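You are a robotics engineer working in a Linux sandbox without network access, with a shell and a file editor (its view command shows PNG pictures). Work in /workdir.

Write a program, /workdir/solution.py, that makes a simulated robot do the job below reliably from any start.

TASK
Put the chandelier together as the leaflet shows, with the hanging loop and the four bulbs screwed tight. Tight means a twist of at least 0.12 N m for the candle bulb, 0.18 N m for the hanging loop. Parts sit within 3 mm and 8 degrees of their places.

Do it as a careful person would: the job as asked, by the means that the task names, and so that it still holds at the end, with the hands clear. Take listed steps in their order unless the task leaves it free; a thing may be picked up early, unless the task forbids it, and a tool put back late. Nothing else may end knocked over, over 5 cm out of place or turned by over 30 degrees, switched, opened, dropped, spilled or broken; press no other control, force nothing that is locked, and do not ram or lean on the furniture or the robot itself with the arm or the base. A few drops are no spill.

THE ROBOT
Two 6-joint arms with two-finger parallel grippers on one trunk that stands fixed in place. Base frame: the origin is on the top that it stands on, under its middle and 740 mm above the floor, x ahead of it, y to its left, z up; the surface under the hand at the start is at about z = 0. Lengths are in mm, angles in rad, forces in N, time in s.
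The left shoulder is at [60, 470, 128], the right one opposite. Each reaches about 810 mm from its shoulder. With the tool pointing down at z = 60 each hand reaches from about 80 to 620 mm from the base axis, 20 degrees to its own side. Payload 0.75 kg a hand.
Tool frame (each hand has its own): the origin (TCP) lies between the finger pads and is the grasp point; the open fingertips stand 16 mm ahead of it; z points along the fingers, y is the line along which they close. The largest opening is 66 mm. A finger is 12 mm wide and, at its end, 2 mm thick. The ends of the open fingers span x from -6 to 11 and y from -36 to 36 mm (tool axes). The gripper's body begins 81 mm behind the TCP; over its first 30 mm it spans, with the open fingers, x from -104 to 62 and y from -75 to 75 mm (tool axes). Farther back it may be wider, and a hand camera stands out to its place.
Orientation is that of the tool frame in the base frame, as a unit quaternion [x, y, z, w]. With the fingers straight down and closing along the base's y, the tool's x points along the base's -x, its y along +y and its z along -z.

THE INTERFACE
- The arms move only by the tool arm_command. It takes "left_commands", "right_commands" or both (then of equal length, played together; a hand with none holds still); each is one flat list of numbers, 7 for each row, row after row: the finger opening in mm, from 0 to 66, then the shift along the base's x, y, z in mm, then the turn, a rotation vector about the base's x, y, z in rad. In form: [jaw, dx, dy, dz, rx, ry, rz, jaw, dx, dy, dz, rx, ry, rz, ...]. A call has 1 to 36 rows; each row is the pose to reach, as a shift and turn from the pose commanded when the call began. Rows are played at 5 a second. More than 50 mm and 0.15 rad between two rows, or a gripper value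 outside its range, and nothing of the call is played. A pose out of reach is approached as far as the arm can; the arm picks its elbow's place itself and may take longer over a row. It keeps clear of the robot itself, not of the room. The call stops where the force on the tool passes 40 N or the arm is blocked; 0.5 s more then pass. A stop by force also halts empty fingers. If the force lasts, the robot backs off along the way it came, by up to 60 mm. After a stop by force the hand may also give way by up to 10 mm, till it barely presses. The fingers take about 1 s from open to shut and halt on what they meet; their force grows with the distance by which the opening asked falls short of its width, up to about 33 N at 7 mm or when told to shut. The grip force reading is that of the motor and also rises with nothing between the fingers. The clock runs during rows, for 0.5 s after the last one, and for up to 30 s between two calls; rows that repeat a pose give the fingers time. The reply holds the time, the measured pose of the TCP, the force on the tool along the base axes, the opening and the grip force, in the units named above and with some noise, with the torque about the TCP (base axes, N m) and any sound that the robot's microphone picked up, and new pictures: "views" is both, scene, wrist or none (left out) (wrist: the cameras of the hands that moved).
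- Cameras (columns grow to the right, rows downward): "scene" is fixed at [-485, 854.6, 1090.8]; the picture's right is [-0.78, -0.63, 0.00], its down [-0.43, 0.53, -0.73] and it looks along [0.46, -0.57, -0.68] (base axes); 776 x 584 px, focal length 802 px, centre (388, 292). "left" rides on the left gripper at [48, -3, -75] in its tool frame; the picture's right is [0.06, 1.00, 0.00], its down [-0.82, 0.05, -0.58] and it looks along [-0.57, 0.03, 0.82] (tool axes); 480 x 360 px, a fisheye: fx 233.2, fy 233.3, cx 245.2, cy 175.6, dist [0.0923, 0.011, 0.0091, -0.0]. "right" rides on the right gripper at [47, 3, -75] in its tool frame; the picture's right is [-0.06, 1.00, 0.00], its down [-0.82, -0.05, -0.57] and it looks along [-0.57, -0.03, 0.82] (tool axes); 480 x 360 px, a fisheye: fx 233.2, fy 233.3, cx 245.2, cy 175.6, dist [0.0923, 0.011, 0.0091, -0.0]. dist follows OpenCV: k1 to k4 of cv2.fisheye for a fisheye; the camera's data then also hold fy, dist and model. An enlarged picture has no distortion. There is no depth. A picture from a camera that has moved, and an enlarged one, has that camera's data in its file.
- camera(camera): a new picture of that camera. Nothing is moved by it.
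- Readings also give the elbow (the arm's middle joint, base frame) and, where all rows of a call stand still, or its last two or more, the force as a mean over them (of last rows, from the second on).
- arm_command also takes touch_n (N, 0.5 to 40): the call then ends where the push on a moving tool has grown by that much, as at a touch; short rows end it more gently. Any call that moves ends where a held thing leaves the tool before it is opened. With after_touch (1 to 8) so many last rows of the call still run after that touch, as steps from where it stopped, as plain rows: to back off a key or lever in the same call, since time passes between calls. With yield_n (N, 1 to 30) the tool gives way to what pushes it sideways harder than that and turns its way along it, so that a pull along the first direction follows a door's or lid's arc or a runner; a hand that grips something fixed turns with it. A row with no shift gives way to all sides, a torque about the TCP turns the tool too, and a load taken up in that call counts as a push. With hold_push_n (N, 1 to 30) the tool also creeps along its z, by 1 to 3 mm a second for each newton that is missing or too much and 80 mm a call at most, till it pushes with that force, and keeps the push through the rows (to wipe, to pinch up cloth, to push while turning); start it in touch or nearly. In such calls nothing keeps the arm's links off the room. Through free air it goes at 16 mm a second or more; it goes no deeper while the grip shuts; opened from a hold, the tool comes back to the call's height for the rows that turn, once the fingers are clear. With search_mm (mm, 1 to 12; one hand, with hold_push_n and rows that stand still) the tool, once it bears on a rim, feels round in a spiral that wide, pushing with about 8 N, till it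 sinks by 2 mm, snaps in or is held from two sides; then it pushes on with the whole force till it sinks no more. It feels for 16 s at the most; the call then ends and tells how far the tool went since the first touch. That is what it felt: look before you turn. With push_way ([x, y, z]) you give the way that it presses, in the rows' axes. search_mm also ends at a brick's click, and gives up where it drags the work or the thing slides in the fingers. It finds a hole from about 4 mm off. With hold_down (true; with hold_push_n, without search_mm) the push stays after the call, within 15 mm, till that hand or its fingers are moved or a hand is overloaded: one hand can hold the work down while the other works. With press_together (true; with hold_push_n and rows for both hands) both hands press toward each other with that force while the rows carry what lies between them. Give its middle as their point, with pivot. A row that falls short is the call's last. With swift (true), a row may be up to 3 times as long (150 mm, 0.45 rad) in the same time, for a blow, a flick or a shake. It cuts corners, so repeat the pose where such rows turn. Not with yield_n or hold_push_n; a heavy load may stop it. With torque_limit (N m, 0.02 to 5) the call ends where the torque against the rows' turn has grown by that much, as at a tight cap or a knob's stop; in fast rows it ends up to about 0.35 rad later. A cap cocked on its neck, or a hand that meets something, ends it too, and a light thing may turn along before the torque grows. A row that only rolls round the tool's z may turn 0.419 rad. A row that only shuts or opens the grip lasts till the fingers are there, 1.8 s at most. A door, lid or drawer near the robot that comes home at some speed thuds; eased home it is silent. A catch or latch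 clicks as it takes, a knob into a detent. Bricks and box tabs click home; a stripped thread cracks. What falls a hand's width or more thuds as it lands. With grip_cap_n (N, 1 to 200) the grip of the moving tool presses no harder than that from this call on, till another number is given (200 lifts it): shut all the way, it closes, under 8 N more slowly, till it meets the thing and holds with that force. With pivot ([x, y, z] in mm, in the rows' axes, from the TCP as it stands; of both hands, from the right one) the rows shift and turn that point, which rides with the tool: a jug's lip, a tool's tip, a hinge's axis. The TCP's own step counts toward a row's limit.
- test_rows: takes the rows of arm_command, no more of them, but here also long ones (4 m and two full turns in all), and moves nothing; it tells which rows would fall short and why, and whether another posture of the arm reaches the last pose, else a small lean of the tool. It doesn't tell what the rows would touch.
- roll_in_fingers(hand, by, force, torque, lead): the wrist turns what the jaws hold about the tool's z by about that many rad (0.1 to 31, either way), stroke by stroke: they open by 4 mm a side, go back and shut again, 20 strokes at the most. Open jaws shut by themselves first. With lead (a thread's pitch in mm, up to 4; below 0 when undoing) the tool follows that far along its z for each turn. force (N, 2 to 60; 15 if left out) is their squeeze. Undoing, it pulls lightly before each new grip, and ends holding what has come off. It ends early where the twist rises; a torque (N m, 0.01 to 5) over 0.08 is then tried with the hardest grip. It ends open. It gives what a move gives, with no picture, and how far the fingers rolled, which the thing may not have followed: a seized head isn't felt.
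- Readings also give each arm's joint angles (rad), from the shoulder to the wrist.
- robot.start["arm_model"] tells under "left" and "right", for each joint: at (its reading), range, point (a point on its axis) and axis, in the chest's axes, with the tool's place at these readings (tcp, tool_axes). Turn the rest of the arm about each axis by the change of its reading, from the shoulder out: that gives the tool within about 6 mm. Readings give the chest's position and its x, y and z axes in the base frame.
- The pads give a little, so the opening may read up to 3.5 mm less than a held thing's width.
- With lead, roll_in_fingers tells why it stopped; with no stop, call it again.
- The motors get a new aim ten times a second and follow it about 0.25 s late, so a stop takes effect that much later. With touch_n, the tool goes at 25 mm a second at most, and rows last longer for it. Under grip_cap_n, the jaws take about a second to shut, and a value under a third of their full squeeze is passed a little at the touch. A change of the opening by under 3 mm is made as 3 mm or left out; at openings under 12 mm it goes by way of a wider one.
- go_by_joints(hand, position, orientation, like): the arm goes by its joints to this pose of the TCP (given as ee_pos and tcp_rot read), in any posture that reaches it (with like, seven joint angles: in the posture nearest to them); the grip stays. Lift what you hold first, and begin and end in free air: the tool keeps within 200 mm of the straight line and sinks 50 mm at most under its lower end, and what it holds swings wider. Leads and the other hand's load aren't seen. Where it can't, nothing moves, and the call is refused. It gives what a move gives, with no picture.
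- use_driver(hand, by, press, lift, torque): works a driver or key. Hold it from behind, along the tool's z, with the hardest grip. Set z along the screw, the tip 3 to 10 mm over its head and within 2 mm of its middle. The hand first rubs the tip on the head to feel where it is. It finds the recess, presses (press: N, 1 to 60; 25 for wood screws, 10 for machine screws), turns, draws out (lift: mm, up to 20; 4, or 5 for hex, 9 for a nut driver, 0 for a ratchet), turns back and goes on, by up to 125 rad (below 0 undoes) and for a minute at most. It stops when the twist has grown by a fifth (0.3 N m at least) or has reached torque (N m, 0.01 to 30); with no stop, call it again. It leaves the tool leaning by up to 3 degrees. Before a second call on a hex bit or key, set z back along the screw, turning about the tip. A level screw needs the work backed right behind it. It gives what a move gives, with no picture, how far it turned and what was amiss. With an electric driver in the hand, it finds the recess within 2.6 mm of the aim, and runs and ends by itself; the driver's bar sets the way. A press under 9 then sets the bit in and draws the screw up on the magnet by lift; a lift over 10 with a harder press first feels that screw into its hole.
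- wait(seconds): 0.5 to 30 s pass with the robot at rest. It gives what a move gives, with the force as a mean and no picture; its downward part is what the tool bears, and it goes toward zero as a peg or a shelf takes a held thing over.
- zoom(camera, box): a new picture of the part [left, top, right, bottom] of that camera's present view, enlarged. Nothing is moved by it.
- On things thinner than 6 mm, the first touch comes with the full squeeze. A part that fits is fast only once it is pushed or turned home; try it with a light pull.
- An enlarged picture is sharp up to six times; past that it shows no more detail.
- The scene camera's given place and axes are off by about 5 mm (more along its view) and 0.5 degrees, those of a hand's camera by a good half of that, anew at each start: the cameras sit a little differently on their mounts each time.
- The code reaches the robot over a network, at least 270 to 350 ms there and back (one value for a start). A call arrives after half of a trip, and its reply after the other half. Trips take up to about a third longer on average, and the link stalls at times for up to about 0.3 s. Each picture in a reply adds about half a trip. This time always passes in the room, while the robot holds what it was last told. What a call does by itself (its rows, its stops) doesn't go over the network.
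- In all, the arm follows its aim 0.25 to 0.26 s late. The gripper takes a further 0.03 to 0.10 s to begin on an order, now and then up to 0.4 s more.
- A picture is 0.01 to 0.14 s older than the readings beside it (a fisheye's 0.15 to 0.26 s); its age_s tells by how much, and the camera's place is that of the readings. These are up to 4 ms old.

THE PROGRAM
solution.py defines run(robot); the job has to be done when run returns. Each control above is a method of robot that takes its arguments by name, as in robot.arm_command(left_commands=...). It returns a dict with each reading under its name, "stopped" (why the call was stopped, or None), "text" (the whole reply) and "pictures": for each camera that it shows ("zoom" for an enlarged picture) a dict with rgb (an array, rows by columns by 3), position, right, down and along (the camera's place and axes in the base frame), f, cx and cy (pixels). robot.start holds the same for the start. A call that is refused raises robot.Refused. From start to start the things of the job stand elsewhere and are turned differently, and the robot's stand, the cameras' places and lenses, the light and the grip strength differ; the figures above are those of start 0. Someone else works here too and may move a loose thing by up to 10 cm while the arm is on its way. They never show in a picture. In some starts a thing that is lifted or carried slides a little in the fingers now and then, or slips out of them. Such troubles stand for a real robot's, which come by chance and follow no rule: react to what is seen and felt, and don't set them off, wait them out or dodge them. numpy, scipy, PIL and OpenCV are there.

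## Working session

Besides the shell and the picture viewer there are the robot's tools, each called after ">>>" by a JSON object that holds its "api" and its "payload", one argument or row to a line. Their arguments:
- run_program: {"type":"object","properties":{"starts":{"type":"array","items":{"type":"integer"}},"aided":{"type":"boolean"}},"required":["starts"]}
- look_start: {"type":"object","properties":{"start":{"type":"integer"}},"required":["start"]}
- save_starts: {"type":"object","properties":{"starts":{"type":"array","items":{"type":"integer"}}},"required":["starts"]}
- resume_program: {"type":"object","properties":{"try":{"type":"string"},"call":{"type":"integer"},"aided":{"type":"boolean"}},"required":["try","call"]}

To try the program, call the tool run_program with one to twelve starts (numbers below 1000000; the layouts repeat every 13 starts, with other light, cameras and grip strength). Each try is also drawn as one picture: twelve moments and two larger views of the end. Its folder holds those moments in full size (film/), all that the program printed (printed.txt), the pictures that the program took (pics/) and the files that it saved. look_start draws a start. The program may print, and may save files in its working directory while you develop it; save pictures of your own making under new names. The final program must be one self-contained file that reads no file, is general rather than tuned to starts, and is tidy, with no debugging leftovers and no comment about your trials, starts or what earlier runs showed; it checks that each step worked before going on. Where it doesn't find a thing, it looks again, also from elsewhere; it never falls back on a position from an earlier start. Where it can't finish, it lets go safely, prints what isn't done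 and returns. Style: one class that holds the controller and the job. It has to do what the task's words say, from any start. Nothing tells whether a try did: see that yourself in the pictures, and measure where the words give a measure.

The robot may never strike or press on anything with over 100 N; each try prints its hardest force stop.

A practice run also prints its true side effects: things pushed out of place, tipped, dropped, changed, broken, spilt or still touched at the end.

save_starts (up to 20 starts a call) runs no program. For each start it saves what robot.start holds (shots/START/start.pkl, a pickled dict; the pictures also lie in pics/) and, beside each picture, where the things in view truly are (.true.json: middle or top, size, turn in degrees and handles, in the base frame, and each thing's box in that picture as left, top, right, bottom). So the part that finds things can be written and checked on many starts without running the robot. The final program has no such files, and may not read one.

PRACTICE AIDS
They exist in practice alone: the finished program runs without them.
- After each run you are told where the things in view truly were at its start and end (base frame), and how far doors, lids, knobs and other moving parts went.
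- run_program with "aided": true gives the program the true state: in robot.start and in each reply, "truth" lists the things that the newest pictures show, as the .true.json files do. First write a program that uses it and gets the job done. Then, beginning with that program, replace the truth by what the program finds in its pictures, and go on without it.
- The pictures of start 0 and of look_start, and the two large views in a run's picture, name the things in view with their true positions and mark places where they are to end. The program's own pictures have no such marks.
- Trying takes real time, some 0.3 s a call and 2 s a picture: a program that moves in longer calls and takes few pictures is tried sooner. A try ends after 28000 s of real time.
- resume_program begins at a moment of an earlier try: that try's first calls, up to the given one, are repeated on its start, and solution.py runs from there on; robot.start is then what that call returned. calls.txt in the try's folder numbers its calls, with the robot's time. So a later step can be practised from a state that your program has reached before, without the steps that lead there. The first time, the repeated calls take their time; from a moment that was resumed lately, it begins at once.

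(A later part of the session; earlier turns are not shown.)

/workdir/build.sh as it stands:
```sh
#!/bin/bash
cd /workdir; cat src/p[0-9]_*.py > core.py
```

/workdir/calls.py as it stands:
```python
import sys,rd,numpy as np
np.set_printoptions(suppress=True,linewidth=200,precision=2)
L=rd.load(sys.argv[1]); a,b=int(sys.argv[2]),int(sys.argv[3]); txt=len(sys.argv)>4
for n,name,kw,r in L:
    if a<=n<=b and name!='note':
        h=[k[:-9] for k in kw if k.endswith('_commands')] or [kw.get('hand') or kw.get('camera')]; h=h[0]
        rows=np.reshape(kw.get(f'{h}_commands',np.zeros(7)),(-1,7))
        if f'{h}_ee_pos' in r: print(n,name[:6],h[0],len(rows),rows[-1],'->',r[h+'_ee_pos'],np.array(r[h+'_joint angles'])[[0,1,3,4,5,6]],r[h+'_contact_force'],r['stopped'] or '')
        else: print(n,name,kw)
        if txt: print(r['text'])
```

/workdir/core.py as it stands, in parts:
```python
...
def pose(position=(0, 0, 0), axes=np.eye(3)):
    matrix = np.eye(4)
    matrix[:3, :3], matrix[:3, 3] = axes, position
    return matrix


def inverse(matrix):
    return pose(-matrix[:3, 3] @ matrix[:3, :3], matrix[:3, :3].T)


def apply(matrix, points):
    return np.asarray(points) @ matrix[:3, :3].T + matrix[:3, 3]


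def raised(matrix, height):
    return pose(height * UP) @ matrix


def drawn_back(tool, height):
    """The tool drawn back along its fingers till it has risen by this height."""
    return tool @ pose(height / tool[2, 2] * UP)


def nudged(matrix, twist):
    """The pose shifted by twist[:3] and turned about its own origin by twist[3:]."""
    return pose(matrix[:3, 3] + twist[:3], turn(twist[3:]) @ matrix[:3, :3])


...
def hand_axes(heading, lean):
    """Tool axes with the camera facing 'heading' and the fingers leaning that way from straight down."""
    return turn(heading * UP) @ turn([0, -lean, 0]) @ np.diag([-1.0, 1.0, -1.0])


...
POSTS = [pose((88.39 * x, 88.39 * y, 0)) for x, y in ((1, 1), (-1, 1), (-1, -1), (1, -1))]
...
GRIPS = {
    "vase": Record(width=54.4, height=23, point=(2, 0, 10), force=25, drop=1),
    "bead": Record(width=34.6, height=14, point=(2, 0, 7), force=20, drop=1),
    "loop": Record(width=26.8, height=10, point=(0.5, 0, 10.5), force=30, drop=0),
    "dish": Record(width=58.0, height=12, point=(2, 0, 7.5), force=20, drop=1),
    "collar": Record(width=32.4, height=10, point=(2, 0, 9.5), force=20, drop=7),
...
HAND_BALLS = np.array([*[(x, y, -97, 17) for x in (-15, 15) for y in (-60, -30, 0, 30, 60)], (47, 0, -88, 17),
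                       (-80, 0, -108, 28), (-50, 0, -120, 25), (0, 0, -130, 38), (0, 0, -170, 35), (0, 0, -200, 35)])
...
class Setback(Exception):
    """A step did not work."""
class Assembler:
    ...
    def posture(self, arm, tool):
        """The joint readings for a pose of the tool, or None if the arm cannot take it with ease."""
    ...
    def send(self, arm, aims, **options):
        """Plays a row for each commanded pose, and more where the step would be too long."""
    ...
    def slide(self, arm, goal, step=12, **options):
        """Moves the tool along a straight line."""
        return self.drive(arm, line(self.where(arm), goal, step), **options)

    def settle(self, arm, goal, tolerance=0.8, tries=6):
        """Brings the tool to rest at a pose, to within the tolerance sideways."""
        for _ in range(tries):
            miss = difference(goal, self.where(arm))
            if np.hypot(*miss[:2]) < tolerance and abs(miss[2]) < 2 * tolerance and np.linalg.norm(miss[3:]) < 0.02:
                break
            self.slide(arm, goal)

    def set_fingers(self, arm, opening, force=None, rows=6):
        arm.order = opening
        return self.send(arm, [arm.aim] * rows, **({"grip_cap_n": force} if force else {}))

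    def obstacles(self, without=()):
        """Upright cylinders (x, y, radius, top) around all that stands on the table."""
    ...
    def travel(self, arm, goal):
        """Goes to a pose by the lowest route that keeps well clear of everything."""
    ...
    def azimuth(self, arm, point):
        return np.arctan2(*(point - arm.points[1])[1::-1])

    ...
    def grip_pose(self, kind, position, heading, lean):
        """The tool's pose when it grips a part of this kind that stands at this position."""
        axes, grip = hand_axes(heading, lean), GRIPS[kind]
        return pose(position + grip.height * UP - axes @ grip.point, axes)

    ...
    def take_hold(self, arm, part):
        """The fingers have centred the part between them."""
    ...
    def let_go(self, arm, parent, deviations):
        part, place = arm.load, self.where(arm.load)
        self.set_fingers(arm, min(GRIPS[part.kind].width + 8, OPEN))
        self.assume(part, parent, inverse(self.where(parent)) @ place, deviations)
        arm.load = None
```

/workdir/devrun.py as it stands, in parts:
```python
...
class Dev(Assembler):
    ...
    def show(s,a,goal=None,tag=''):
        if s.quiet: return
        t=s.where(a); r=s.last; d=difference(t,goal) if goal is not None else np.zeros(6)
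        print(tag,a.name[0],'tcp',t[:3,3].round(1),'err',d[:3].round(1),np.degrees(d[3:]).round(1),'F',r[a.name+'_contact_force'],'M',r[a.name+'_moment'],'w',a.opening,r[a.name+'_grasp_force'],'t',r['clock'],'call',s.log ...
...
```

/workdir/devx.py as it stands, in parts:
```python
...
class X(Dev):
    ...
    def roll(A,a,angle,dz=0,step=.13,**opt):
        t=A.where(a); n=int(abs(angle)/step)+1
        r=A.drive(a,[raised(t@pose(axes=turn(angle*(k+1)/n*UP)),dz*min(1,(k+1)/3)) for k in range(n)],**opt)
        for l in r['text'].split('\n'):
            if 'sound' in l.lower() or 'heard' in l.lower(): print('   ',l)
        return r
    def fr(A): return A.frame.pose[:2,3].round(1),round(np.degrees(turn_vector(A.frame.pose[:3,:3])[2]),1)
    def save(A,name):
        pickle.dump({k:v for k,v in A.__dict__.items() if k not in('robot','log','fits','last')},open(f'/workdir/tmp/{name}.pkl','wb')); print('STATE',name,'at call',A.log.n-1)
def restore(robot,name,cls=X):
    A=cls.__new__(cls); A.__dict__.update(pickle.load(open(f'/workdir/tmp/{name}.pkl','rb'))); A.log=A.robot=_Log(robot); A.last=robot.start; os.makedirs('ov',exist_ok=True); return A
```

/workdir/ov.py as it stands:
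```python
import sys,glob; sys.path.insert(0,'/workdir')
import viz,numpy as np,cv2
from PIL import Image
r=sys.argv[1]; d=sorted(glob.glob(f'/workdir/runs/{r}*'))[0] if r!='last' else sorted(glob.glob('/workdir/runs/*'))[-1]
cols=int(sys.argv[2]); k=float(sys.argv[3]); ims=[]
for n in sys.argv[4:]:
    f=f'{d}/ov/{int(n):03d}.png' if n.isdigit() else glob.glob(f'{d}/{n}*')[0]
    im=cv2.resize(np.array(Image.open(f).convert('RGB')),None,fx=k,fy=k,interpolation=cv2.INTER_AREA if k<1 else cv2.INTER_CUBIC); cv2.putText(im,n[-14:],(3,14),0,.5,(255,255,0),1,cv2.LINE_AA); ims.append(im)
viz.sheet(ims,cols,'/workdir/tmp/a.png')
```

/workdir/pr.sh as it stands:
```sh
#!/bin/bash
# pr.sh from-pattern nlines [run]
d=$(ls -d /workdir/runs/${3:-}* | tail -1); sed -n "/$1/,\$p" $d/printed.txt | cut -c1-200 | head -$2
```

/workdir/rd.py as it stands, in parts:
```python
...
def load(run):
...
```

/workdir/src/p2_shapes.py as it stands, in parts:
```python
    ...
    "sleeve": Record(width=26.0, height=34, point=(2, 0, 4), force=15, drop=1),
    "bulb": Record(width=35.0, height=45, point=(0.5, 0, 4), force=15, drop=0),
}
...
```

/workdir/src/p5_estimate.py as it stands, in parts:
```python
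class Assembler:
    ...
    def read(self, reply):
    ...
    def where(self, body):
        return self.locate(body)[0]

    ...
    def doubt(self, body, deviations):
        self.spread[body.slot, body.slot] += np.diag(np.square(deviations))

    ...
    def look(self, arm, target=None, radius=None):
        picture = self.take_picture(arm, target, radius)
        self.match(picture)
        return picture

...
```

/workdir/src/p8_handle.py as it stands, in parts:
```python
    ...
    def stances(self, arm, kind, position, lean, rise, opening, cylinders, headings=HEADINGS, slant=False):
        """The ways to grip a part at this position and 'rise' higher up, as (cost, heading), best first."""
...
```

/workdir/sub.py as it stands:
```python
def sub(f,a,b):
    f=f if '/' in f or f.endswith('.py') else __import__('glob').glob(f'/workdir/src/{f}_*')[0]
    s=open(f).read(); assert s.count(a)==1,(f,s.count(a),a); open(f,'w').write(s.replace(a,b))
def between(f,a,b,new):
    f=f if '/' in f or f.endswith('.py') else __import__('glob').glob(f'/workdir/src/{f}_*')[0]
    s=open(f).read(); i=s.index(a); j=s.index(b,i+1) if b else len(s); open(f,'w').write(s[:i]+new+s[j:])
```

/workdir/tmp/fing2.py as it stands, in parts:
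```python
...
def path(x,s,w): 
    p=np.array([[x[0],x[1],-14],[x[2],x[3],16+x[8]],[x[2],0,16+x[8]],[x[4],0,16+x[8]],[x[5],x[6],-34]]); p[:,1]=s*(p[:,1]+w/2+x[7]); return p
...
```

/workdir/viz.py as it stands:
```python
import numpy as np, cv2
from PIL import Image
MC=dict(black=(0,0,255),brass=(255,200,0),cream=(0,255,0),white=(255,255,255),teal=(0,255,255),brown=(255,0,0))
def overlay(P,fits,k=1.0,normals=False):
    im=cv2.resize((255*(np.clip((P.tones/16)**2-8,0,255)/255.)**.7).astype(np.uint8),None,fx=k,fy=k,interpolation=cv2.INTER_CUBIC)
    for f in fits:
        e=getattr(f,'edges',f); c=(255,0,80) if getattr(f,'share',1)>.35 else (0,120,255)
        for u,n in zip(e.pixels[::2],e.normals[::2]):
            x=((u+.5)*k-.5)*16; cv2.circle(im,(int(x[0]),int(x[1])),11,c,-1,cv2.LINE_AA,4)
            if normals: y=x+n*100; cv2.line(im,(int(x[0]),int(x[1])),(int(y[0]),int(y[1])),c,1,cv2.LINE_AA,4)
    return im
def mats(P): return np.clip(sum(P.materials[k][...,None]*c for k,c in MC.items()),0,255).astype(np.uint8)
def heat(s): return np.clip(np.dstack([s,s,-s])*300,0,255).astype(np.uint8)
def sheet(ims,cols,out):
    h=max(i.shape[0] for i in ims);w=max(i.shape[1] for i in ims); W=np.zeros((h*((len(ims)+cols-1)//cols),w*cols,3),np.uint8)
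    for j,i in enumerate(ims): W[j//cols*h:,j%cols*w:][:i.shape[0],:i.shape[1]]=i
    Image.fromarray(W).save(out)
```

>>> {"api": "run_program", "payload": {
  "starts": [9],
  "aided": true
}}

```text
start 9: the program ran to its end; ended at 500 s after 181 calls; force stops 0; side effects: none; picture: runs/020_start9/film.png
truly, at the start (base frame, mm): drip dish middle [10.0, 116.0, 9.0], turned -95.0 degrees; candle collar middle [250.0, 192.0, 8.0], turned -120.0 degrees; candle sleeve middle [133.0, -180.0, 25.0], turned -72.0 degrees; drip dish middle [45.0, 327.0, 9.0], turned -71.0 degrees; candle collar middle [232.0, 300.0, 8.0], turned -80.0 degrees; candle sleeve middle [155.0, -129.0, 25.0], turned -120.0 degrees; drip dish middle [123.0, 192.0, 9.0], turned -105.0 degrees; candle collar middle [337.0, 317.0, 8.0], turned -98.0 degrees; candle sleeve middle [116.0, -274.0, 25.0], turned -107.0 degrees; drip dish middle [152.0, 304.0, 9.0], turned -83.0 degrees; candle collar middle [184.0, 447.0, 8.0], turned -100.0 degrees; candle sleeve middle [217.0, -344.0, 25.0], turned -106.0 degrees; center vase middle [64.0, -161.0, 34.0], turned -111.0 degrees; neck bead middle [42.0, -281.0, 14.0], turned -113.0 degrees; candle bulb middle [270.0, -166.0, 50.0], turned -90.0 degrees; candle bulb middle [270.0, -232.0, 50.0], turned -90.0 degrees
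truly, at the end (base frame, mm): drip dish middle [10.0, 116.0, 9.0], turned -95.0 degrees; candle collar middle [250.0, 192.0, 8.0], turned -120.0 degrees; candle sleeve middle [133.0, -180.0, 25.0], turned -72.0 degrees; drip dish middle [45.0, 327.0, 9.0], turned -71.0 degrees; candle collar middle [232.0, 300.0, 8.0], turned -80.0 degrees; candle sleeve middle [155.0, -129.0, 25.0], turned -120.0 degrees; drip dish middle [123.0, 192.0, 9.0], turned -105.0 degrees; candle collar middle [337.0, 317.0, 8.0], turned -98.0 degrees; candle sleeve middle [116.0, -274.0, 25.0], turned -107.0 degrees; drip dish middle [152.0, 304.0, 9.0], turned -83.0 degrees; candle collar middle [184.0, 447.0, 8.0], turned -100.0 degrees; candle sleeve middle [217.0, -344.0, 25.0], turned -106.0 degrees; center vase middle [184.0, 29.0, 76.0], turned -87.0 degrees; neck bead middle [184.0, 30.0, 124.0], turned -40.0 degrees; candle bulb middle [270.0, -166.0, 50.0], turned -90.0 degrees; candle bulb middle [270.0, -232.0, 50.0], turned -90.0 degrees
6 t 251.9 call 94
   loop [  1.17  -0.69 145.03] 0.39 frame (array([185.4,  29.3]), np.float64(-0.3)) 0.71
stroke 1 3.14 r tcp [188.8  27.5 165.1] err [0. 0. 0.] [0. 0. 0.] F [3.8, 6.2, 4.5] M [-0.34, 0.07, 0.19] w 25.0 33.3 t 275.6 call 102
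   loop [  1.13  -0.69 144.6 ] 0.27 frame (array([185.3,  28.9]), np.float64(-0.5)) 0.71
stroke 2 3.14 r tcp [189.   27.9 166.6] err [0. 0. 0.] [0. 0. 0.] F [4.6, 11.1, 7.4] M [-0.23, -0.01, 0.11] w 25.4 32.9 t 306.1 call 114
   loop [  1.28  -0.57 143.88] 0.26 frame (array([185.7,  29.8]), np.float64(-0.6)) 0.73
stroke 3 3.14 r tcp [188.3  28.3 163.3] err [0. 0. 0.] [0. 0. 0.] F [-0.5, -5.2, -1.2] M [0.22, 0.1, 0.06] w 25.0 32.6 t 328.2 call 121
   loop [  1.    -0.68 143.  ] 0.26 frame (array([185.7,  29.7]), np.float64(-1.4)) 0.73
stroke 4 3.14 r tcp [189.4  27.6 162.6] err [0. 0. 0.] [0. 0. 0.] F [1.3, 0.5, 0.0] M [0.04, 0.11, 0.08] w 25.0 33.0 t 350.5 call 128
   loop [  1.42  -0.76 142.5 ] 0.27 frame (array([185.4,  29.2]), np.float64(-2.0)) 0.74
stroke 5 3.14 r tcp [188.2  27.1 163.7] err [0. 0. 0.] [0. 0. 0.] F [0.6, -3.2, 0.5] M [-0.03, -0.05, 0.12] w 25.4 32.6 t 374.6 call 136
   loop [  0.97  -0.66 141.68] 0.26 frame (array([185. ,  28.7]), np.float64(-3.7)) 0.77
stroke 6 3.14 r tcp [187.7  27.  160.6] err [0. 0. 0.] [0. 0. 0.] F [4.0, 7.4, 5.1] M [-0.15, -0.03, 0.05] w 25.0 33.4 t 405.4 call 148
   loop [  1.05  -0.72 140.7 ] 0.27 frame (array([184.9,  28.5]), np.float64(-3.9)) 0.72
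STATE loop7 at call 155
stroke 7 3.14 r tcp [188.7  26.7 161.6] err [0. 0. 0.] [0. 0. 0.] F [2.8, 5.4, 5.6] M [-0.29, -0.07, 0.11] w 25.0 32.4 t 429.7 call 156
   loop [  1.13  -0.65 140.67] 0.27 frame (array([184.8,  28.1]), np.float64(-4.2)) 0.76
stroke 8 3.13 r tcp [187.6  26.7 162.1] err [0. 0. 0.] [0. 0. 0.] F [1.1, -0.5, -0.4] M [0.16, 0.07, 0.08] w 25.4 32.9 t 451.6 call 163
   loop [  1.17  -0.57 139.65] 0.26 frame (array([184.6,  28.1]), np.float64(-4.8)) 0.78
stroke 9 3.13 r tcp [188.   25.8 161.5] err [0. 0. 0.] [0. 0. 0.] F [3.1, 7.1, 5.1] M [-0.22, -0.07, 0.1] w 25.4 32.6 t 474.7 call 170
   loop [  1.1   -0.79 139.  ] 0.27 frame (array([184.7,  27.8]), np.float64(-5.6)) 0.78
  STOPPED stopped in row 7 (right hand): the torque grew by the amount asked; the commanded pose is now the measured one
stroke 10 0.77 r tcp [184.7  28.8 158.4] err [0. 0. 0.] [0. 0. 0.] F [2.3, 7.2, 3.8] M [-0.2, 0.15, -0.21] w 25.0 32.6 t 495.5 call 178
   loop [  0.35  -0.95 138.14] 0.38 frame (array([185.1,  28.6]), np.float64(-9.4)) 0.18
```

```bash
cd /workdir && ./pr.sh STATE 32 | grep -v "  pic" | cut -c1-170
```

```text
STATE loopheld at call 86
LOOP
hover r tcp [184.6  30.3 181.3] err [-2.1  1.1 -5. ] [-0.6  0.2  0. ] F [-2.6, -9.8, -5.3] M [0.06, 0.0, 0.03] w 25.7 32.8 t 235.9 call 87
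 held [ 0.88 -0.06  7.71] axis [ 0.01 -0.   -1.  ] sd [0.19 0.14 0.2  0.25 0.36 0.65] seen 0.63
above r tcp [185.2  29.  172. ] err [ 0.3  0.1 -0.6] [ 0. -0. -0.] F [2.5, 12.2, 2.4] M [-0.04, 0.09, 0.02] w 25.7 33.0 t 240.3 call 90
 held [ 0.92 -0.04  7.68] axis [ 0.01 -0.   -1.  ] sd [0.14 0.11 0.17 0.19 0.25 0.48] seen 0.67
above r tcp [184.8  29.5 171.4] err [-0.1  0.6 -1.2] [-0.1 -0.1 -0.1] F [2.5, 12.2, 2.4] M [-0.04, 0.09, 0.02] w 25.7 33.0 t 240.3 call 91
down 145.7 r tcp [184.8  29.6 168.4] err [-0.   0.6  4.8] [ 0.5 -0.1 -0. ] F [2.5, 10.0, 7.2] M [-0.24, -0.06, 0.01] w 25.7 33.7 t 243.2 call 92
  z 150.72605678049553
down 140.7 r tcp [185.6  28.6 163.6] err [ 0.7 -0.4  5. ] [ 0.3 -0.2 -0.1] F [1.2, 2.7, 2.8] M [0.03, -0.04, 0.03] w 25.7 33.3 t 245.4 call 93
  z 145.91585461059793
stroke 0 3.14 r tcp [187.8  27.4 163.2] err [0. 0. 0.] [0. 0. 0.] F [3.9, 8.9, 4.4] M [-0.38, -0.06, 0.12] w 25.0 33.6 t 251.9 call 94
   loop [  1.17  -0.69 145.03] 0.39 frame (array([185.4,  29.3]), np.float64(-0.3)) 0.71
stroke 1 3.14 r tcp [188.8  27.5 165.1] err [0. 0. 0.] [0. 0. 0.] F [3.8, 6.2, 4.5] M [-0.34, 0.07, 0.19] w 25.0 33.3 t 275.6 call 102
   loop [  1.13  -0.69 144.6 ] 0.27 frame (array([185.3,  28.9]), np.float64(-0.5)) 0.71
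stroke 2 3.14 r tcp [189.   27.9 166.6] err [0. 0. 0.] [0. 0. 0.] F [4.6, 11.1, 7.4] M [-0.23, -0.01, 0.11] w 25.4 32.9 t 306.1 call 114
   loop [  1.28  -0.57 143.88] 0.26 frame (array([185.7,  29.8]), np.float64(-0.6)) 0.73
stroke 3 3.14 r tcp [188.3  28.3 163.3] err [0. 0. 0.] [0. 0. 0.] F [-0.5, -5.2, -1.2] M [0.22, 0.1, 0.06] w 25.0 32.6 t 328.2 call 121
   loop [  1.    -0.68 143.  ] 0.26 frame (array([185.7,  29.7]), np.float64(-1.4)) 0.73
stroke 4 3.14 r tcp [189.4  27.6 162.6] err [0. 0. 0.] [0. 0. 0.] F [1.3, 0.5, 0.0] M [0.04, 0.11, 0.08] w 25.0 33.0 t 350.5 call 128
   loop [  1.42  -0.76 142.5 ] 0.27 frame (array([185.4,  29.2]), np.float64(-2.0)) 0.74
stroke 5 3.14 r tcp [188.2  27.1 163.7] err [0. 0. 0.] [0. 0. 0.] F [0.6, -3.2, 0.5] M [-0.03, -0.05, 0.12] w 25.4 32.6 t 374.6 call 136
   loop [  0.97  -0.66 141.68] 0.26 frame (array([185. ,  28.7]), np.float64(-3.7)) 0.77
stroke 6 3.14 r tcp [187.7  27.  160.6] err [0. 0. 0.] [0. 0. 0.] F [4.0, 7.4, 5.1] M [-0.15, -0.03, 0.05] w 25.0 33.4 t 405.4 call 148
   loop [  1.05  -0.72 140.7 ] 0.27 frame (array([184.9,  28.5]), np.float64(-3.9)) 0.72
STATE loop7 at call 155
stroke 7 3.14 r tcp [188.7  26.7 161.6] err [0. 0. 0.] [0. 0. 0.] F [2.8, 5.4, 5.6] M [-0.29, -0.07, 0.11] w 25.0 32.4 t 429.7 call 156
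   loop [  1.13  -0.65 140.67] 0.27 frame (array([184.8,  28.1]), np.float64(-4.2)) 0.76
stroke 8 3.13 r tcp [187.6  26.7 162.1] err [0. 0. 0.] [0. 0. 0.] F [1.1, -0.5, -0.4] M [0.16, 0.07, 0.08] w 25.4 32.9 t 451.6 call 163
   loop [  1.17  -0.57 139.65] 0.26 frame (array([184.6,  28.1]), np.float64(-4.8)) 0.78
```

```bash
cd /workdir && ls runs/020*/ov | tail -4; python ov.py 020 3 0.8 22 31 32; python calls.py 20 177 179 t | grep -vE "^left|chest|elbow" | cut -c1-200
```

```text
031.pkl
031.png
032.pkl
032.png
177 arm_co r 8 [0. 0. 0. 0. 0. 0. 0.] -> [186.2, 21.7, 161.2] [ 1.3   0.58  0.94  0.05  1.66 -1.62] [2.7, 5.8, 3.1] 
clock: 492.2
right_ee_pos: [186.2, 21.7, 161.2]
right_tcp_rot: [0.993, -0.111, -0.03, 0.013]
right_contact_force: [2.7, 5.8, 3.1]
right_mean force: [1.88, 6.07, 2.74]
right_moment: [-0.1, 0.11, 0.0]
right_gripper_width: 25.0
right_grasp_force: 33.2
right_joint angles: [1.299, 0.583, 0.0, 0.939, 0.054, 1.655, -1.618]
right joints allow a turn about the tool's z of: [4.538, -1.396]
178 arm_co r 28 [ 0.   -0.14  0.36 -2.68 -0.17  0.03 -3.14] -> [186.6, 22.2, 160.9] [ 1.3   0.58  0.95  0.05  1.64 -0.84] [2.3, 7.2, 3.8] stopped in row 7 (right hand): the torque grew by the amount a
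clock: 495.5
right_ee_pos: [186.6, 22.2, 160.9]
right_tcp_rot: [0.878, -0.477, -0.022, 0.019]
right_contact_force: [2.3, 7.2, 3.8]
right_moment: [-0.2, 0.15, -0.21]
right_gripper_width: 25.0
right_grasp_force: 32.6
right_joint angles: [1.299, 0.578, 0.0, 0.948, 0.052, 1.642, -0.845]
right joints allow a turn about the tool's z of: [3.84, -2.094]
stopped in row 7 (right hand): the torque grew by the amount asked; the commanded pose is now the measured one
179 arm_co r 6 [34.8  0.   0.   0.   0.   0.   0. ] -> [186.1, 21.4, 161.1] [ 1.3   0.58  0.95  0.05  1.65 -0.85] [-1.9, -6.1, -1.7] 
clock: 497.8
right_ee_pos: [186.1, 21.4, 161.1]
right_tcp_rot: [0.88, -0.474, -0.023, 0.022]
right_contact_force: [-1.9, -6.1, -1.7]
right_mean force: [-1.31, -4.31, -1.31]
right_moment: [0.02, -0.07, -0.06]
right_gripper_width: 35.1
right_grasp_force: 0.1
right_joint angles: [1.299, 0.578, 0.0, 0.948, 0.054, 1.648, -0.852]
right joints allow a turn about the tool's z of: [3.84, -2.094]
```

View /workdir/tmp/a.png

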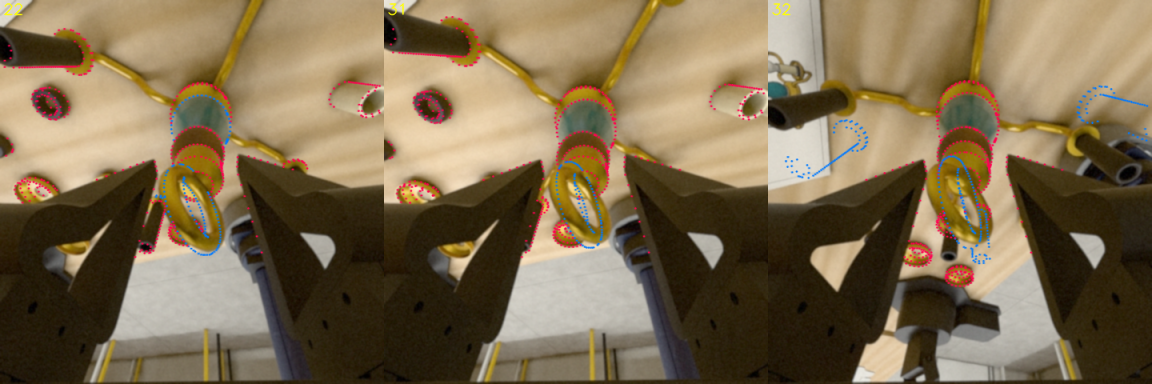

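```bash
cd /workdir && cat >> devx.py <<'E'
def hold_frame(A,a,k=1,lean=.85,z=72):
    p=apply(A.frame.pose@POSTS[k],z*UP); ax=hand_axes(A.azimuth(a,p),lean)
    G=lambda d: pose(apply(A.frame.pose@POSTS[k],z*UP)-ax@[1,0,4+d],ax)
    a.order=50; A.travel(a,G(70)); A.look(a,p,110); A.settle(a,G(40),2); A.slide(a,G(0),8); A.settle(a,G(0),1); A.show(a,G(0),'post'); A.set_fingers(a,0,20,8); A.show(a,G(0),'post held')
E
cat > solution.py <<'E'
import sys; sys.path.insert(0,'/workdir')
from devx import *
def run(robot):
    A=restore(robot,'loop7'); L,R=A.arms; a=R; b=a.load
    P=lambda z: apply(A.frame.pose,np.r_[0,0,z]); hd=A.azimuth(R,P(0))+np.pi/2; top=ROD_TOP
    hold_frame(A,L)
    for k in range(3):
        q=a.joints[5]; r=A.roll(a,np.pi,-2,learn=False,torque_limit=.25); A.show(a,None,f'stroke {k} {a.joints[5]-q:.2f}')
        A.let_go(a,A.frame,[.5,.5,1.5,.01,.01,.1]); A.set_fingers(a,46,rows=2)
        A.roll(a,q-a.joints[5])
        g=A.grip_pose('loop',P(140),hd,0); A.settle(a,g,1)
        A.set_fingers(a,0,30,8); A.take_hold(a,b)
    A.save('loop10'); q0=a.joints[5]; z=A.where(a)[:3,2]
    for k in range(45):
        r=A.send(a,[nudged(a.aim,np.r_[0,0,0,.04*z])]*1); print(k,'cmd %.2f q %.3f'%(.04*(k+1),a.joints[5]-q0),r['right_moment'],r['left_contact_force'],[l for l in r['text'].split('\n') if not l.startswith(('left','right','clock','chest'))])
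    A.set_fingers(a,46); A.doubt(A.frame,[2,2,0,0,0,.05]); a.load=None; b.pose=None; A.look(a); print(A.fr())
E
```

```text
(no output)
```

>>> {"api": "resume_program", "payload": {
  "try": "020_start9",
  "call": 155,
  "aided": true
}}

```text
start 9: the program crashed; ended at 423 s after 0 calls; force stops 0; side effects: chand loop is still touched; picture: runs/021_start9/film.png
truly, at the start (base frame, mm): drip dish middle [10.0, 116.0, 9.0], turned -95.0 degrees; candle collar middle [250.0, 192.0, 8.0], turned -120.0 degrees; candle sleeve middle [133.0, -180.0, 25.0], turned -72.0 degrees; drip dish middle [45.0, 327.0, 9.0], turned -71.0 degrees; candle collar middle [232.0, 300.0, 8.0], turned -80.0 degrees; candle sleeve middle [155.0, -129.0, 25.0], turned -120.0 degrees; drip dish middle [123.0, 192.0, 9.0], turned -105.0 degrees; candle collar middle [337.0, 317.0, 8.0], turned -98.0 degrees; candle sleeve middle [116.0, -274.0, 25.0], turned -107.0 degrees; drip dish middle [152.0, 304.0, 9.0], turned -83.0 degrees; candle collar middle [184.0, 447.0, 8.0], turned -100.0 degrees; candle sleeve middle [217.0, -344.0, 25.0], turned -106.0 degrees; center vase middle [64.0, -161.0, 34.0], turned -111.0 degrees; neck bead middle [42.0, -281.0, 14.0], turned -113.0 degrees; candle bulb middle [270.0, -166.0, 50.0], turned -90.0 degrees; candle bulb middle [270.0, -232.0, 50.0], turned -90.0 degrees
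truly, at the end (base frame, mm): drip dish middle [10.0, 116.0, 9.0], turned -95.0 degrees; candle collar middle [250.0, 192.0, 8.0], turned -120.0 degrees; candle sleeve middle [133.0, -180.0, 25.0], turned -72.0 degrees; drip dish middle [45.0, 327.0, 9.0], turned -71.0 degrees; candle collar middle [232.0, 300.0, 8.0], turned -80.0 degrees; candle sleeve middle [155.0, -129.0, 25.0], turned -120.0 degrees; drip dish middle [123.0, 192.0, 9.0], turned -105.0 degrees; candle collar middle [337.0, 317.0, 8.0], turned -98.0 degrees; candle sleeve middle [116.0, -274.0, 25.0], turned -107.0 degrees; drip dish middle [152.0, 304.0, 9.0], turned -83.0 degrees; candle collar middle [184.0, 447.0, 8.0], turned -100.0 degrees; candle sleeve middle [217.0, -344.0, 25.0], turned -106.0 degrees; center vase middle [184.0, 29.0, 76.0], turned -65.0 degrees; neck bead middle [185.0, 31.0, 124.0], turned -18.0 degrees; candle bulb middle [270.0, -166.0, 50.0], turned -90.0 degrees; candle bulb middle [270.0, -232.0, 50.0], turned -90.0 degrees
Traceback (most recent call last):
  File "solution.py", line 6, in run
    hold_frame(A,L)
    ~~~~~~~~~~^^^^^
  File "/workdir/devx.py", line 74, in hold_frame
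    a.order=50; A.travel(a,G(70)); A.look(a,p,110); A.settle(a,G(40),2); A.slide(a,G(0),8); A.settle(a,G(0),1); A.show(a,G(0),'post'); A.set_fingers(a,0,20,8); A.show(a,G(0),'post held')
                ~~~~~~~~^^^^^^^^^
  File "/workdir/core.py", line 857, in travel
    raise Setback(f"the {arm.name} arm cannot reach {goal[:3, 3].round()}")
core.Setback: the left arm cannot reach [ 96. 177. 122.]
```

```bash
cd /workdir; ./pr.sh . 22 | cut -c1-170
```

```text
Traceback (most recent call last):
  File "solution.py", line 6, in run
    hold_frame(A,L)
    ~~~~~~~~~~^^^^^
  File "/workdir/devx.py", line 74, in hold_frame
    a.order=50; A.travel(a,G(70)); A.look(a,p,110); A.settle(a,G(40),2); A.slide(a,G(0),8); A.settle(a,G(0),1); A.show(a,G(0),'post'); A.set_fingers(a,0,20,8); A.show(a,G
                ~~~~~~~~^^^^^^^^^
  File "/workdir/core.py", line 857, in travel
    raise Setback(f"the {arm.name} arm cannot reach {goal[:3, 3].round()}")
core.Setback: the left arm cannot reach [ 96. 177. 122.]
```

```bash
cd /workdir && cat > tmp/c3.py <<'E'
import sys; sys.path.insert(0,'/workdir')
from devx import *
A=X.__new__(X); A.__dict__.update(pickle.load(open('/workdir/tmp/loop7.pkl','rb'))); a=A.arms[0]; R=A.arms[1]
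hub=A.frame.pose[:3,3]
for k in (0,1):
  for sw in (-.5,0,.5):
    for lean in (.4,.6,.8,1.):
        p=apply(A.frame.pose@POSTS[k],72*UP); ax=hand_axes(A.azimuth(a,p)+sw,lean); t=pose(p-ax@[1,0,4],ax)
        B=apply(t,HAND_BALLS[:,:3]); rad=np.linalg.norm(B[:,:2]-hub[:2],axis=1)
        gap=np.hypot(np.maximum(rad-110,0),np.maximum(235-B[:,2],0))-HAND_BALLS[:,3]
        print(k,sw,lean,A.posture(a,t),A.posture(a,drawn_back(t,50)) is not None,'gap',gap.min().round())
E
python tmp/c3.py
```

```text
0 -0.5 0.4 [ 0.93  0.13  1.99  0.34  0.71 -0.91] True gap 0.0
0 -0.5 0.6 [ 0.86  0.09  2.13  0.72  0.55 -1.3 ] True gap -0.0
0 -0.5 0.8 [ 0.8   0.08  2.25  1.29  0.52 -1.89] True gap 13.0
0 -0.5 1.0 None False gap 34.0
0 0 0.4 [ 1.03  0.1   2.04 -0.    0.61 -0.08] True gap 3.0
0 0 0.6 None True gap 0.0
0 0 0.8 None False gap 6.0
0 0 1.0 None False gap 19.0
0 0.5 0.4 [ 1.14  0.13  1.99 -0.35  0.71  0.75] True gap -24.0
0 0.5 0.6 [ 1.2   0.09  2.13 -0.73  0.55  1.15] True gap -7.0
0 0.5 0.8 [ 1.26  0.08  2.25 -1.3   0.52  1.73] True gap 0.0
0 0.5 1.0 None False gap 7.0
1 -0.5 0.4 [ 1.32 -0.08  2.26  0.37  0.67 -0.98] True gap -0.0
1 -0.5 0.6 [ 1.24 -0.12  2.38  0.79  0.54 -1.42] True gap -0.0
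1 -0.5 0.8 None True gap 10.0
1 -0.5 1.0 None True gap 28.0
1 0 0.4 [ 1.45 -0.11  2.3  -0.    0.56 -0.09] True gap -0.0
1 0 0.6 None True gap -1.0
1 0 0.8 None False gap 16.0
1 0 1.0 None False gap 40.0
1 0.5 0.4 [ 1.58 -0.08  2.26 -0.38  0.67  0.81] True gap -0.0
1 0.5 0.6 [ 1.67 -0.12  2.39 -0.8   0.54  1.26] True gap -1.0
1 0.5 0.8 None True gap 19.0
1 0.5 1.0 None False gap 45.0
```

```bash
cd /workdir && python - <<'E'
from sub import *
sub('p2','''    "bulb": Record(width=35.0''','''    "post": Record(width=19.0, height=90, point=(2, 0, 4), force=20, drop=0),
    "bulb": Record(width=35.0''')
s=open('src/p8_handle.py').read()
s+='''
    def steady_frame(self, arm):
        """Grips a post, clear of where the other hand turns above the rod."""
        options, cylinders = [], self.obstacles()
        for post in POSTS:
            foot = (self.frame.pose @ post)[:3, 3]
            others = cylinders[np.linalg.norm(cylinders[:, :2] - foot[:2], axis=1) > 8]
            for lean in (0.4, -0.2, -0.4):
                for cost, heading in self.stances(arm, "post", foot, lean, 50, 44, others):
                    balls = apply(inverse(self.frame.pose) @ self.grip_pose("post", foot, heading, lean), HAND_BALLS[:, :3])
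                    gaps = np.hypot(np.maximum(np.hypot(*balls.T[:2]) - 110, 0), np.maximum(235 - balls[:, 2], 0))
                    options.append((cost + np.exp((25 + HAND_BALLS[:, 3] - gaps) / 10).sum(), post, heading, lean))
        if not options:
            raise Setback("no post of the frame can be held")
        _, post, heading, lean = min(options, key=lambda entry: entry[0])
        print("steady", _, post[:2, 3], heading, lean)

        def goal(height):
            return raised(self.grip_pose("post", (self.frame.pose @ post)[:3, 3], heading, lean), height)

        arm.order = 44
        self.travel(arm, goal(55))
        self.look(arm, goal(0)[:3, 3], 110)
        self.settle(arm, goal(45), 2)
        self.slide(arm, goal(0), 8)
        self.settle(arm, goal(0), 1.0)
        self.set_fingers(arm, 0, GRIPS["post"].force, 8)
'''
open('src/p8_handle.py','w').write(s)
between('devx.py','def hold_frame',None,'')
sub('solution.py','hold_frame(A,L)','A.steady_frame(L); A.show(L)')
E
./build.sh
```

```text
(no output)
```

>>> {"api": "resume_program", "payload": {
  "try": "020_start9",
  "call": 155,
  "aided": true
}}

```text
start 9: the program ran to its end; ended at 565 s after 77 calls; force stops 0; side effects: chand frame is still touched; chand loop is still touched; picture: runs/022_start9/film.png
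truly, at the start (base frame, mm): drip dish middle [10.0, 116.0, 9.0], turned -95.0 degrees; candle collar middle [250.0, 192.0, 8.0], turned -120.0 degrees; candle sleeve middle [133.0, -180.0, 25.0], turned -72.0 degrees; drip dish middle [45.0, 327.0, 9.0], turned -71.0 degrees; candle collar middle [232.0, 300.0, 8.0], turned -80.0 degrees; candle sleeve middle [155.0, -129.0, 25.0], turned -120.0 degrees; drip dish middle [123.0, 192.0, 9.0], turned -105.0 degrees; candle collar middle [337.0, 317.0, 8.0], turned -98.0 degrees; candle sleeve middle [116.0, -274.0, 25.0], turned -107.0 degrees; drip dish middle [152.0, 304.0, 9.0], turned -83.0 degrees; candle collar middle [184.0, 447.0, 8.0], turned -100.0 degrees; candle sleeve middle [217.0, -344.0, 25.0], turned -106.0 degrees; center vase middle [64.0, -161.0, 34.0], turned -111.0 degrees; neck bead middle [42.0, -281.0, 14.0], turned -113.0 degrees; candle bulb middle [270.0, -166.0, 50.0], turned -90.0 degrees; candle bulb middle [270.0, -232.0, 50.0], turned -90.0 degrees
truly, at the end (base frame, mm): drip dish middle [10.0, 116.0, 9.0], turned -95.0 degrees; candle collar middle [250.0, 192.0, 8.0], turned -120.0 degrees; candle sleeve middle [133.0, -180.0, 25.0], turned -72.0 degrees; drip dish middle [45.0, 327.0, 9.0], turned -71.0 degrees; candle collar middle [232.0, 300.0, 8.0], turned -80.0 degrees; candle sleeve middle [155.0, -129.0, 25.0], turned -120.0 degrees; drip dish middle [123.0, 192.0, 9.0], turned -105.0 degrees; candle collar middle [337.0, 317.0, 8.0], turned -98.0 degrees; candle sleeve middle [116.0, -274.0, 25.0], turned -107.0 degrees; drip dish middle [152.0, 304.0, 9.0], turned -83.0 degrees; candle collar middle [184.0, 447.0, 8.0], turned -100.0 degrees; candle sleeve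 middle [217.0, -344.0, 25.0], turned -106.0 degrees; center vase middle [169.0, 42.0, 76.0], turned -74.0 degrees; neck bead middle [169.0, 43.0, 124.0], turned -28.0 degrees; candle bulb middle [270.0, -166.0, 50.0], turned -90.0 degrees; candle bulb middle [270.0, -364.0, 50.0], turned -90.0 degrees
.187 [-0.31, 0.01, 0.21] [-0.2, -0.2, -0.2] []
5 cmd 0.24 q 0.230 [-0.11, 0.1, 0.25] [-0.6, -0.3, -0.3] []
6 cmd 0.28 q 0.265 [-0.08, 0.09, 0.32] [0.7, -0.5, 0.1] []
7 cmd 0.32 q 0.309 [-0.03, 0.06, 0.32] [-0.2, -1.5, -0.4] []
8 cmd 0.36 q 0.345 [0.08, 0.02, 0.36] [-0.4, -0.3, -0.5] []
9 cmd 0.40 q 0.382 [-0.02, 0.05, 0.41] [0.1, -1.4, -0.9] []
10 cmd 0.44 q 0.422 [0.03, 0.01, 0.47] [0.8, -1.5, 0.0] []
11 cmd 0.48 q 0.464 [0.03, 0.08, 0.41] [0.0, -0.2, -0.6] []
12 cmd 0.52 q 0.502 [0.06, 0.04, 0.4] [-0.9, -1.3, 0.1] []
13 cmd 0.56 q 0.544 [0.05, 0.09, 0.42] [0.1, -1.5, 0.1] []
14 cmd 0.60 q 0.578 [-0.31, -0.01, 0.55] [-0.2, -1.3, 0.4] []
15 cmd 0.64 q 0.616 [0.0, 0.07, 0.58] [0.9, -1.3, -0.2] []
16 cmd 0.68 q 0.656 [-0.12, 0.15, 0.61] [1.1, -2.2, -0.7] []
17 cmd 0.72 q 0.696 [-0.21, 0.19, 0.67] [0.6, -1.7, 0.4] []
18 cmd 0.76 q 0.733 [-0.74, 0.53, 0.76] [1.1, -2.4, 1.3] []
19 cmd 0.80 q 0.778 [-0.45, 0.44, 0.8] [1.5, -2.7, -0.8] []
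20 cmd 0.84 q 0.811 [-0.84, 0.58, 0.83] [1.2, -2.4, -0.3] []
21 cmd 0.88 q 0.857 [-0.63, 0.68, 0.75] [1.2, -2.1, 0.2] []
22 cmd 0.92 q 0.899 [-0.14, 0.63, 0.76] [0.4, -2.3, 0.3] []
23 cmd 0.96 q 0.937 [-0.11, 0.67, 0.78] [1.3, -2.4, 0.1] []
24 cmd 1.00 q 0.981 [-0.03, 0.51, 0.61] [0.3, -1.8, -0.3] []
25 cmd 1.04 q 1.021 [-0.16, 0.51, 0.56] [1.4, -1.1, -0.7] []
26 cmd 1.08 q 1.056 [-0.27, 0.58, 0.95] [0.8, -1.5, 0.0] []
27 cmd 1.12 q 1.092 [-0.43, 0.68, 1.06] [0.7, -3.6, 0.6] []
28 cmd 1.16 q 1.127 [-0.6, 0.7, 1.18] [1.4, -2.3, 0.1] []
29 cmd 1.20 q 1.164 [-0.65, 0.75, 1.28] [1.2, -3.2, -0.6] []
30 cmd 1.24 q 1.201 [-0.69, 0.79, 1.35] [1.5, -2.5, -0.4] []
31 cmd 1.28 q 1.242 [-0.75, 0.73, 1.48] [1.9, -2.6, -0.2] []
32 cmd 1.32 q 1.272 [-0.61, 0.5, 1.55] [1.4, -4.2, 0.0] []
33 cmd 1.36 q 1.318 [-0.63, 0.46, 1.6] [0.7, -4.1, 0.4] []
34 cmd 1.40 q 1.358 [-0.38, 0.77, 1.52] [1.4, -4.0, -0.2] []
35 cmd 1.44 q 1.389 [-0.58, 0.33, 1.69] [0.4, -4.9, -0.6] []
36 cmd 1.48 q 1.436 [-0.41, 0.68, 1.78] [0.5, -6.3, -0.4] []
37 cmd 1.52 q 1.469 [-0.49, 0.63, 1.86] [1.9, -5.5, -0.8] []
38 cmd 1.56 q 1.515 [-0.37, 0.49, 1.81] [2.3, -5.9, 0.4] []
39 cmd 1.60 q 1.551 [-0.23, 0.66, 1.96] [2.3, -6.2, 0.5] []
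40 cmd 1.64 q 1.597 [0.09, 0.11, 1.81] [0.6, -6.9, -0.1] []
41 cmd 1.68 q 1.663 [-0.01, -0.22, 0.87] [0.8, -5.3, 0.5] []
42 cmd 1.72 q 1.705 [-0.32, -0.05, 0.9] [0.1, -5.8, -1.2] []
43 cmd 1.76 q 1.747 [0.04, -0.08, 0.83] [0.0, -6.3, -1.1] []
44 cmd 1.80 q 1.792 [-0.28, -0.12, 0.77] [1.7, -5.9, -1.3] []
(array([170.2,  42.2]), np.float64(-12.2))
```

```bash
cd /workdir; ./pr.sh . 36 | cut -c1-170
```

```text
steady 1.8894331990687416 [88.39 88.39] 0.6981317007977318 -0.4
 l tcp [280.4 113.1  92.6] err [0. 0. 0.] [0. 0. 0.] F [-0.7, -1.0, -0.2] M [0.07, 0.05, 0.09] w 18.3 19.5 t 439.1 call 6
stroke 0 3.14 r tcp [188.5  26.9 161.4] err [0. 0. 0.] [0. 0. 0.] F [2.1, 1.3, 1.9] M [-0.18, -0.01, 0.07] w 25.0 33.4 t 445.6 call 7
stroke 1 3.14 r tcp [188.   26.8 160.4] err [0. 0. 0.] [0. 0. 0.] F [3.3, 7.0, 3.8] M [-0.26, -0.05, 0.09] w 25.0 32.8 t 471.9 call 16
stroke 2 3.13 r tcp [188.7  27.  159.7] err [0. 0. 0.] [0. 0. 0.] F [2.0, 2.3, 0.9] M [-0.14, -0.07, 0.13] w 25.0 33.0 t 493.2 call 22
STATE loop10 at call 30
0 cmd 0.04 q 0.033 [0.0, 0.07, 0.14] [-0.5, -0.7, -0.4] []
1 cmd 0.08 q 0.077 [-0.23, 0.19, 0.17] [0.1, -1.5, 0.0] []
2 cmd 0.12 q 0.113 [-0.14, 0.12, 0.18] [-0.3, -0.6, 0.2] []
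3 cmd 0.16 q 0.152 [-0.36, 0.0, 0.16] [0.2, -0.1, 0.8] []
4 cmd 0.20 q 0.187 [-0.31, 0.01, 0.21] [-0.2, -0.2, -0.2] []
5 cmd 0.24 q 0.230 [-0.11, 0.1, 0.25] [-0.6, -0.3, -0.3] []
6 cmd 0.28 q 0.265 [-0.08, 0.09, 0.32] [0.7, -0.5, 0.1] []
7 cmd 0.32 q 0.309 [-0.03, 0.06, 0.32] [-0.2, -1.5, -0.4] []
8 cmd 0.36 q 0.345 [0.08, 0.02, 0.36] [-0.4, -0.3, -0.5] []
9 cmd 0.40 q 0.382 [-0.02, 0.05, 0.41] [0.1, -1.4, -0.9] []
10 cmd 0.44 q 0.422 [0.03, 0.01, 0.47] [0.8, -1.5, 0.0] []
11 cmd 0.48 q 0.464 [0.03, 0.08, 0.41] [0.0, -0.2, -0.6] []
12 cmd 0.52 q 0.502 [0.06, 0.04, 0.4] [-0.9, -1.3, 0.1] []
13 cmd 0.56 q 0.544 [0.05, 0.09, 0.42] [0.1, -1.5, 0.1] []
14 cmd 0.60 q 0.578 [-0.31, -0.01, 0.55] [-0.2, -1.3, 0.4] []
15 cmd 0.64 q 0.616 [0.0, 0.07, 0.58] [0.9, -1.3, -0.2] []
16 cmd 0.68 q 0.656 [-0.12, 0.15, 0.61] [1.1, -2.2, -0.7] []
17 cmd 0.72 q 0.696 [-0.21, 0.19, 0.67] [0.6, -1.7, 0.4] []
18 cmd 0.76 q 0.733 [-0.74, 0.53, 0.76] [1.1, -2.4, 1.3] []
19 cmd 0.80 q 0.778 [-0.45, 0.44, 0.8] [1.5, -2.7, -0.8] []
20 cmd 0.84 q 0.811 [-0.84, 0.58, 0.83] [1.2, -2.4, -0.3] []
21 cmd 0.88 q 0.857 [-0.63, 0.68, 0.75] [1.2, -2.1, 0.2] []
22 cmd 0.92 q 0.899 [-0.14, 0.63, 0.76] [0.4, -2.3, 0.3] []
23 cmd 0.96 q 0.937 [-0.11, 0.67, 0.78] [1.3, -2.4, 0.1] []
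24 cmd 1.00 q 0.981 [-0.03, 0.51, 0.61] [0.3, -1.8, -0.3] []
25 cmd 1.04 q 1.021 [-0.16, 0.51, 0.56] [1.4, -1.1, -0.7] []
26 cmd 1.08 q 1.056 [-0.27, 0.58, 0.95] [0.8, -1.5, 0.0] []
27 cmd 1.12 q 1.092 [-0.43, 0.68, 1.06] [0.7, -3.6, 0.6] []
28 cmd 1.16 q 1.127 [-0.6, 0.7, 1.18] [1.4, -2.3, 0.1] []
29 cmd 1.20 q 1.164 [-0.65, 0.75, 1.28] [1.2, -3.2, -0.6] []
```

```bash
cd /workdir
python - <<'E'
import glob,os,pickle,rd
for run in ('020','022'):
    d=glob.glob(f'/workdir/runs/{run}*')[0]; L={n:r for n,nm,kw,r in rd.load(d)}; t0=None
    print(run,sorted(os.listdir(d)))
    for f in sorted(glob.glob(d+'/ov/*.pkl'))[::2]:
        m=pickle.load(open(f,'rb')); t=os.path.getmtime(f); t0=t0 or t; c=m['call']
        while 'clock' not in L[c]: c-=1
        print((os.path.basename(f)[:3],m['call'],L[c]['clock'],round(t-t0)),end=' ')
    print('end',round(os.path.getmtime(d+'/printed.txt')-t0))
E
nproc; uptime
```

```text
020 ['calls.txt', 'crc.json', 'film', 'film.png', 'log.pkl', 'ov', 'pics', 'printed.txt', 'solution.py']
('001', 4, 13.5, 0) ('003', 8, 27.6, 9) ('005', 13, 45.0, 21) ('007', 19, 68.1, 35) ('009', 29, 93.7, 57) ('011', 39, 121.7, 80) ('013', 53, 154.2, 107) ('015', 62, 174.8, 123) ('017', 71, 196.4, 142) ('019', 81, 215.3, 159) ('021', 91, 240.3, 180) ('023', 106, 285.9, 226) ('025', 125, 338.5, 278) ('027', 140, 384.9, 322) ('029', 160, 439.9, 372) ('031', 174, 485.0, 423) end 440
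022 ['calls.txt', 'crc.json', 'film', 'film.png', 'log.pkl', 'ov', 'pics', 'printed.txt', 'solution.py']
('029', 2, 428.6, 0) end 238
2
 19:25:51 up  1:48,  0 users,  load average: 0.01, 0.01, 0.00
```

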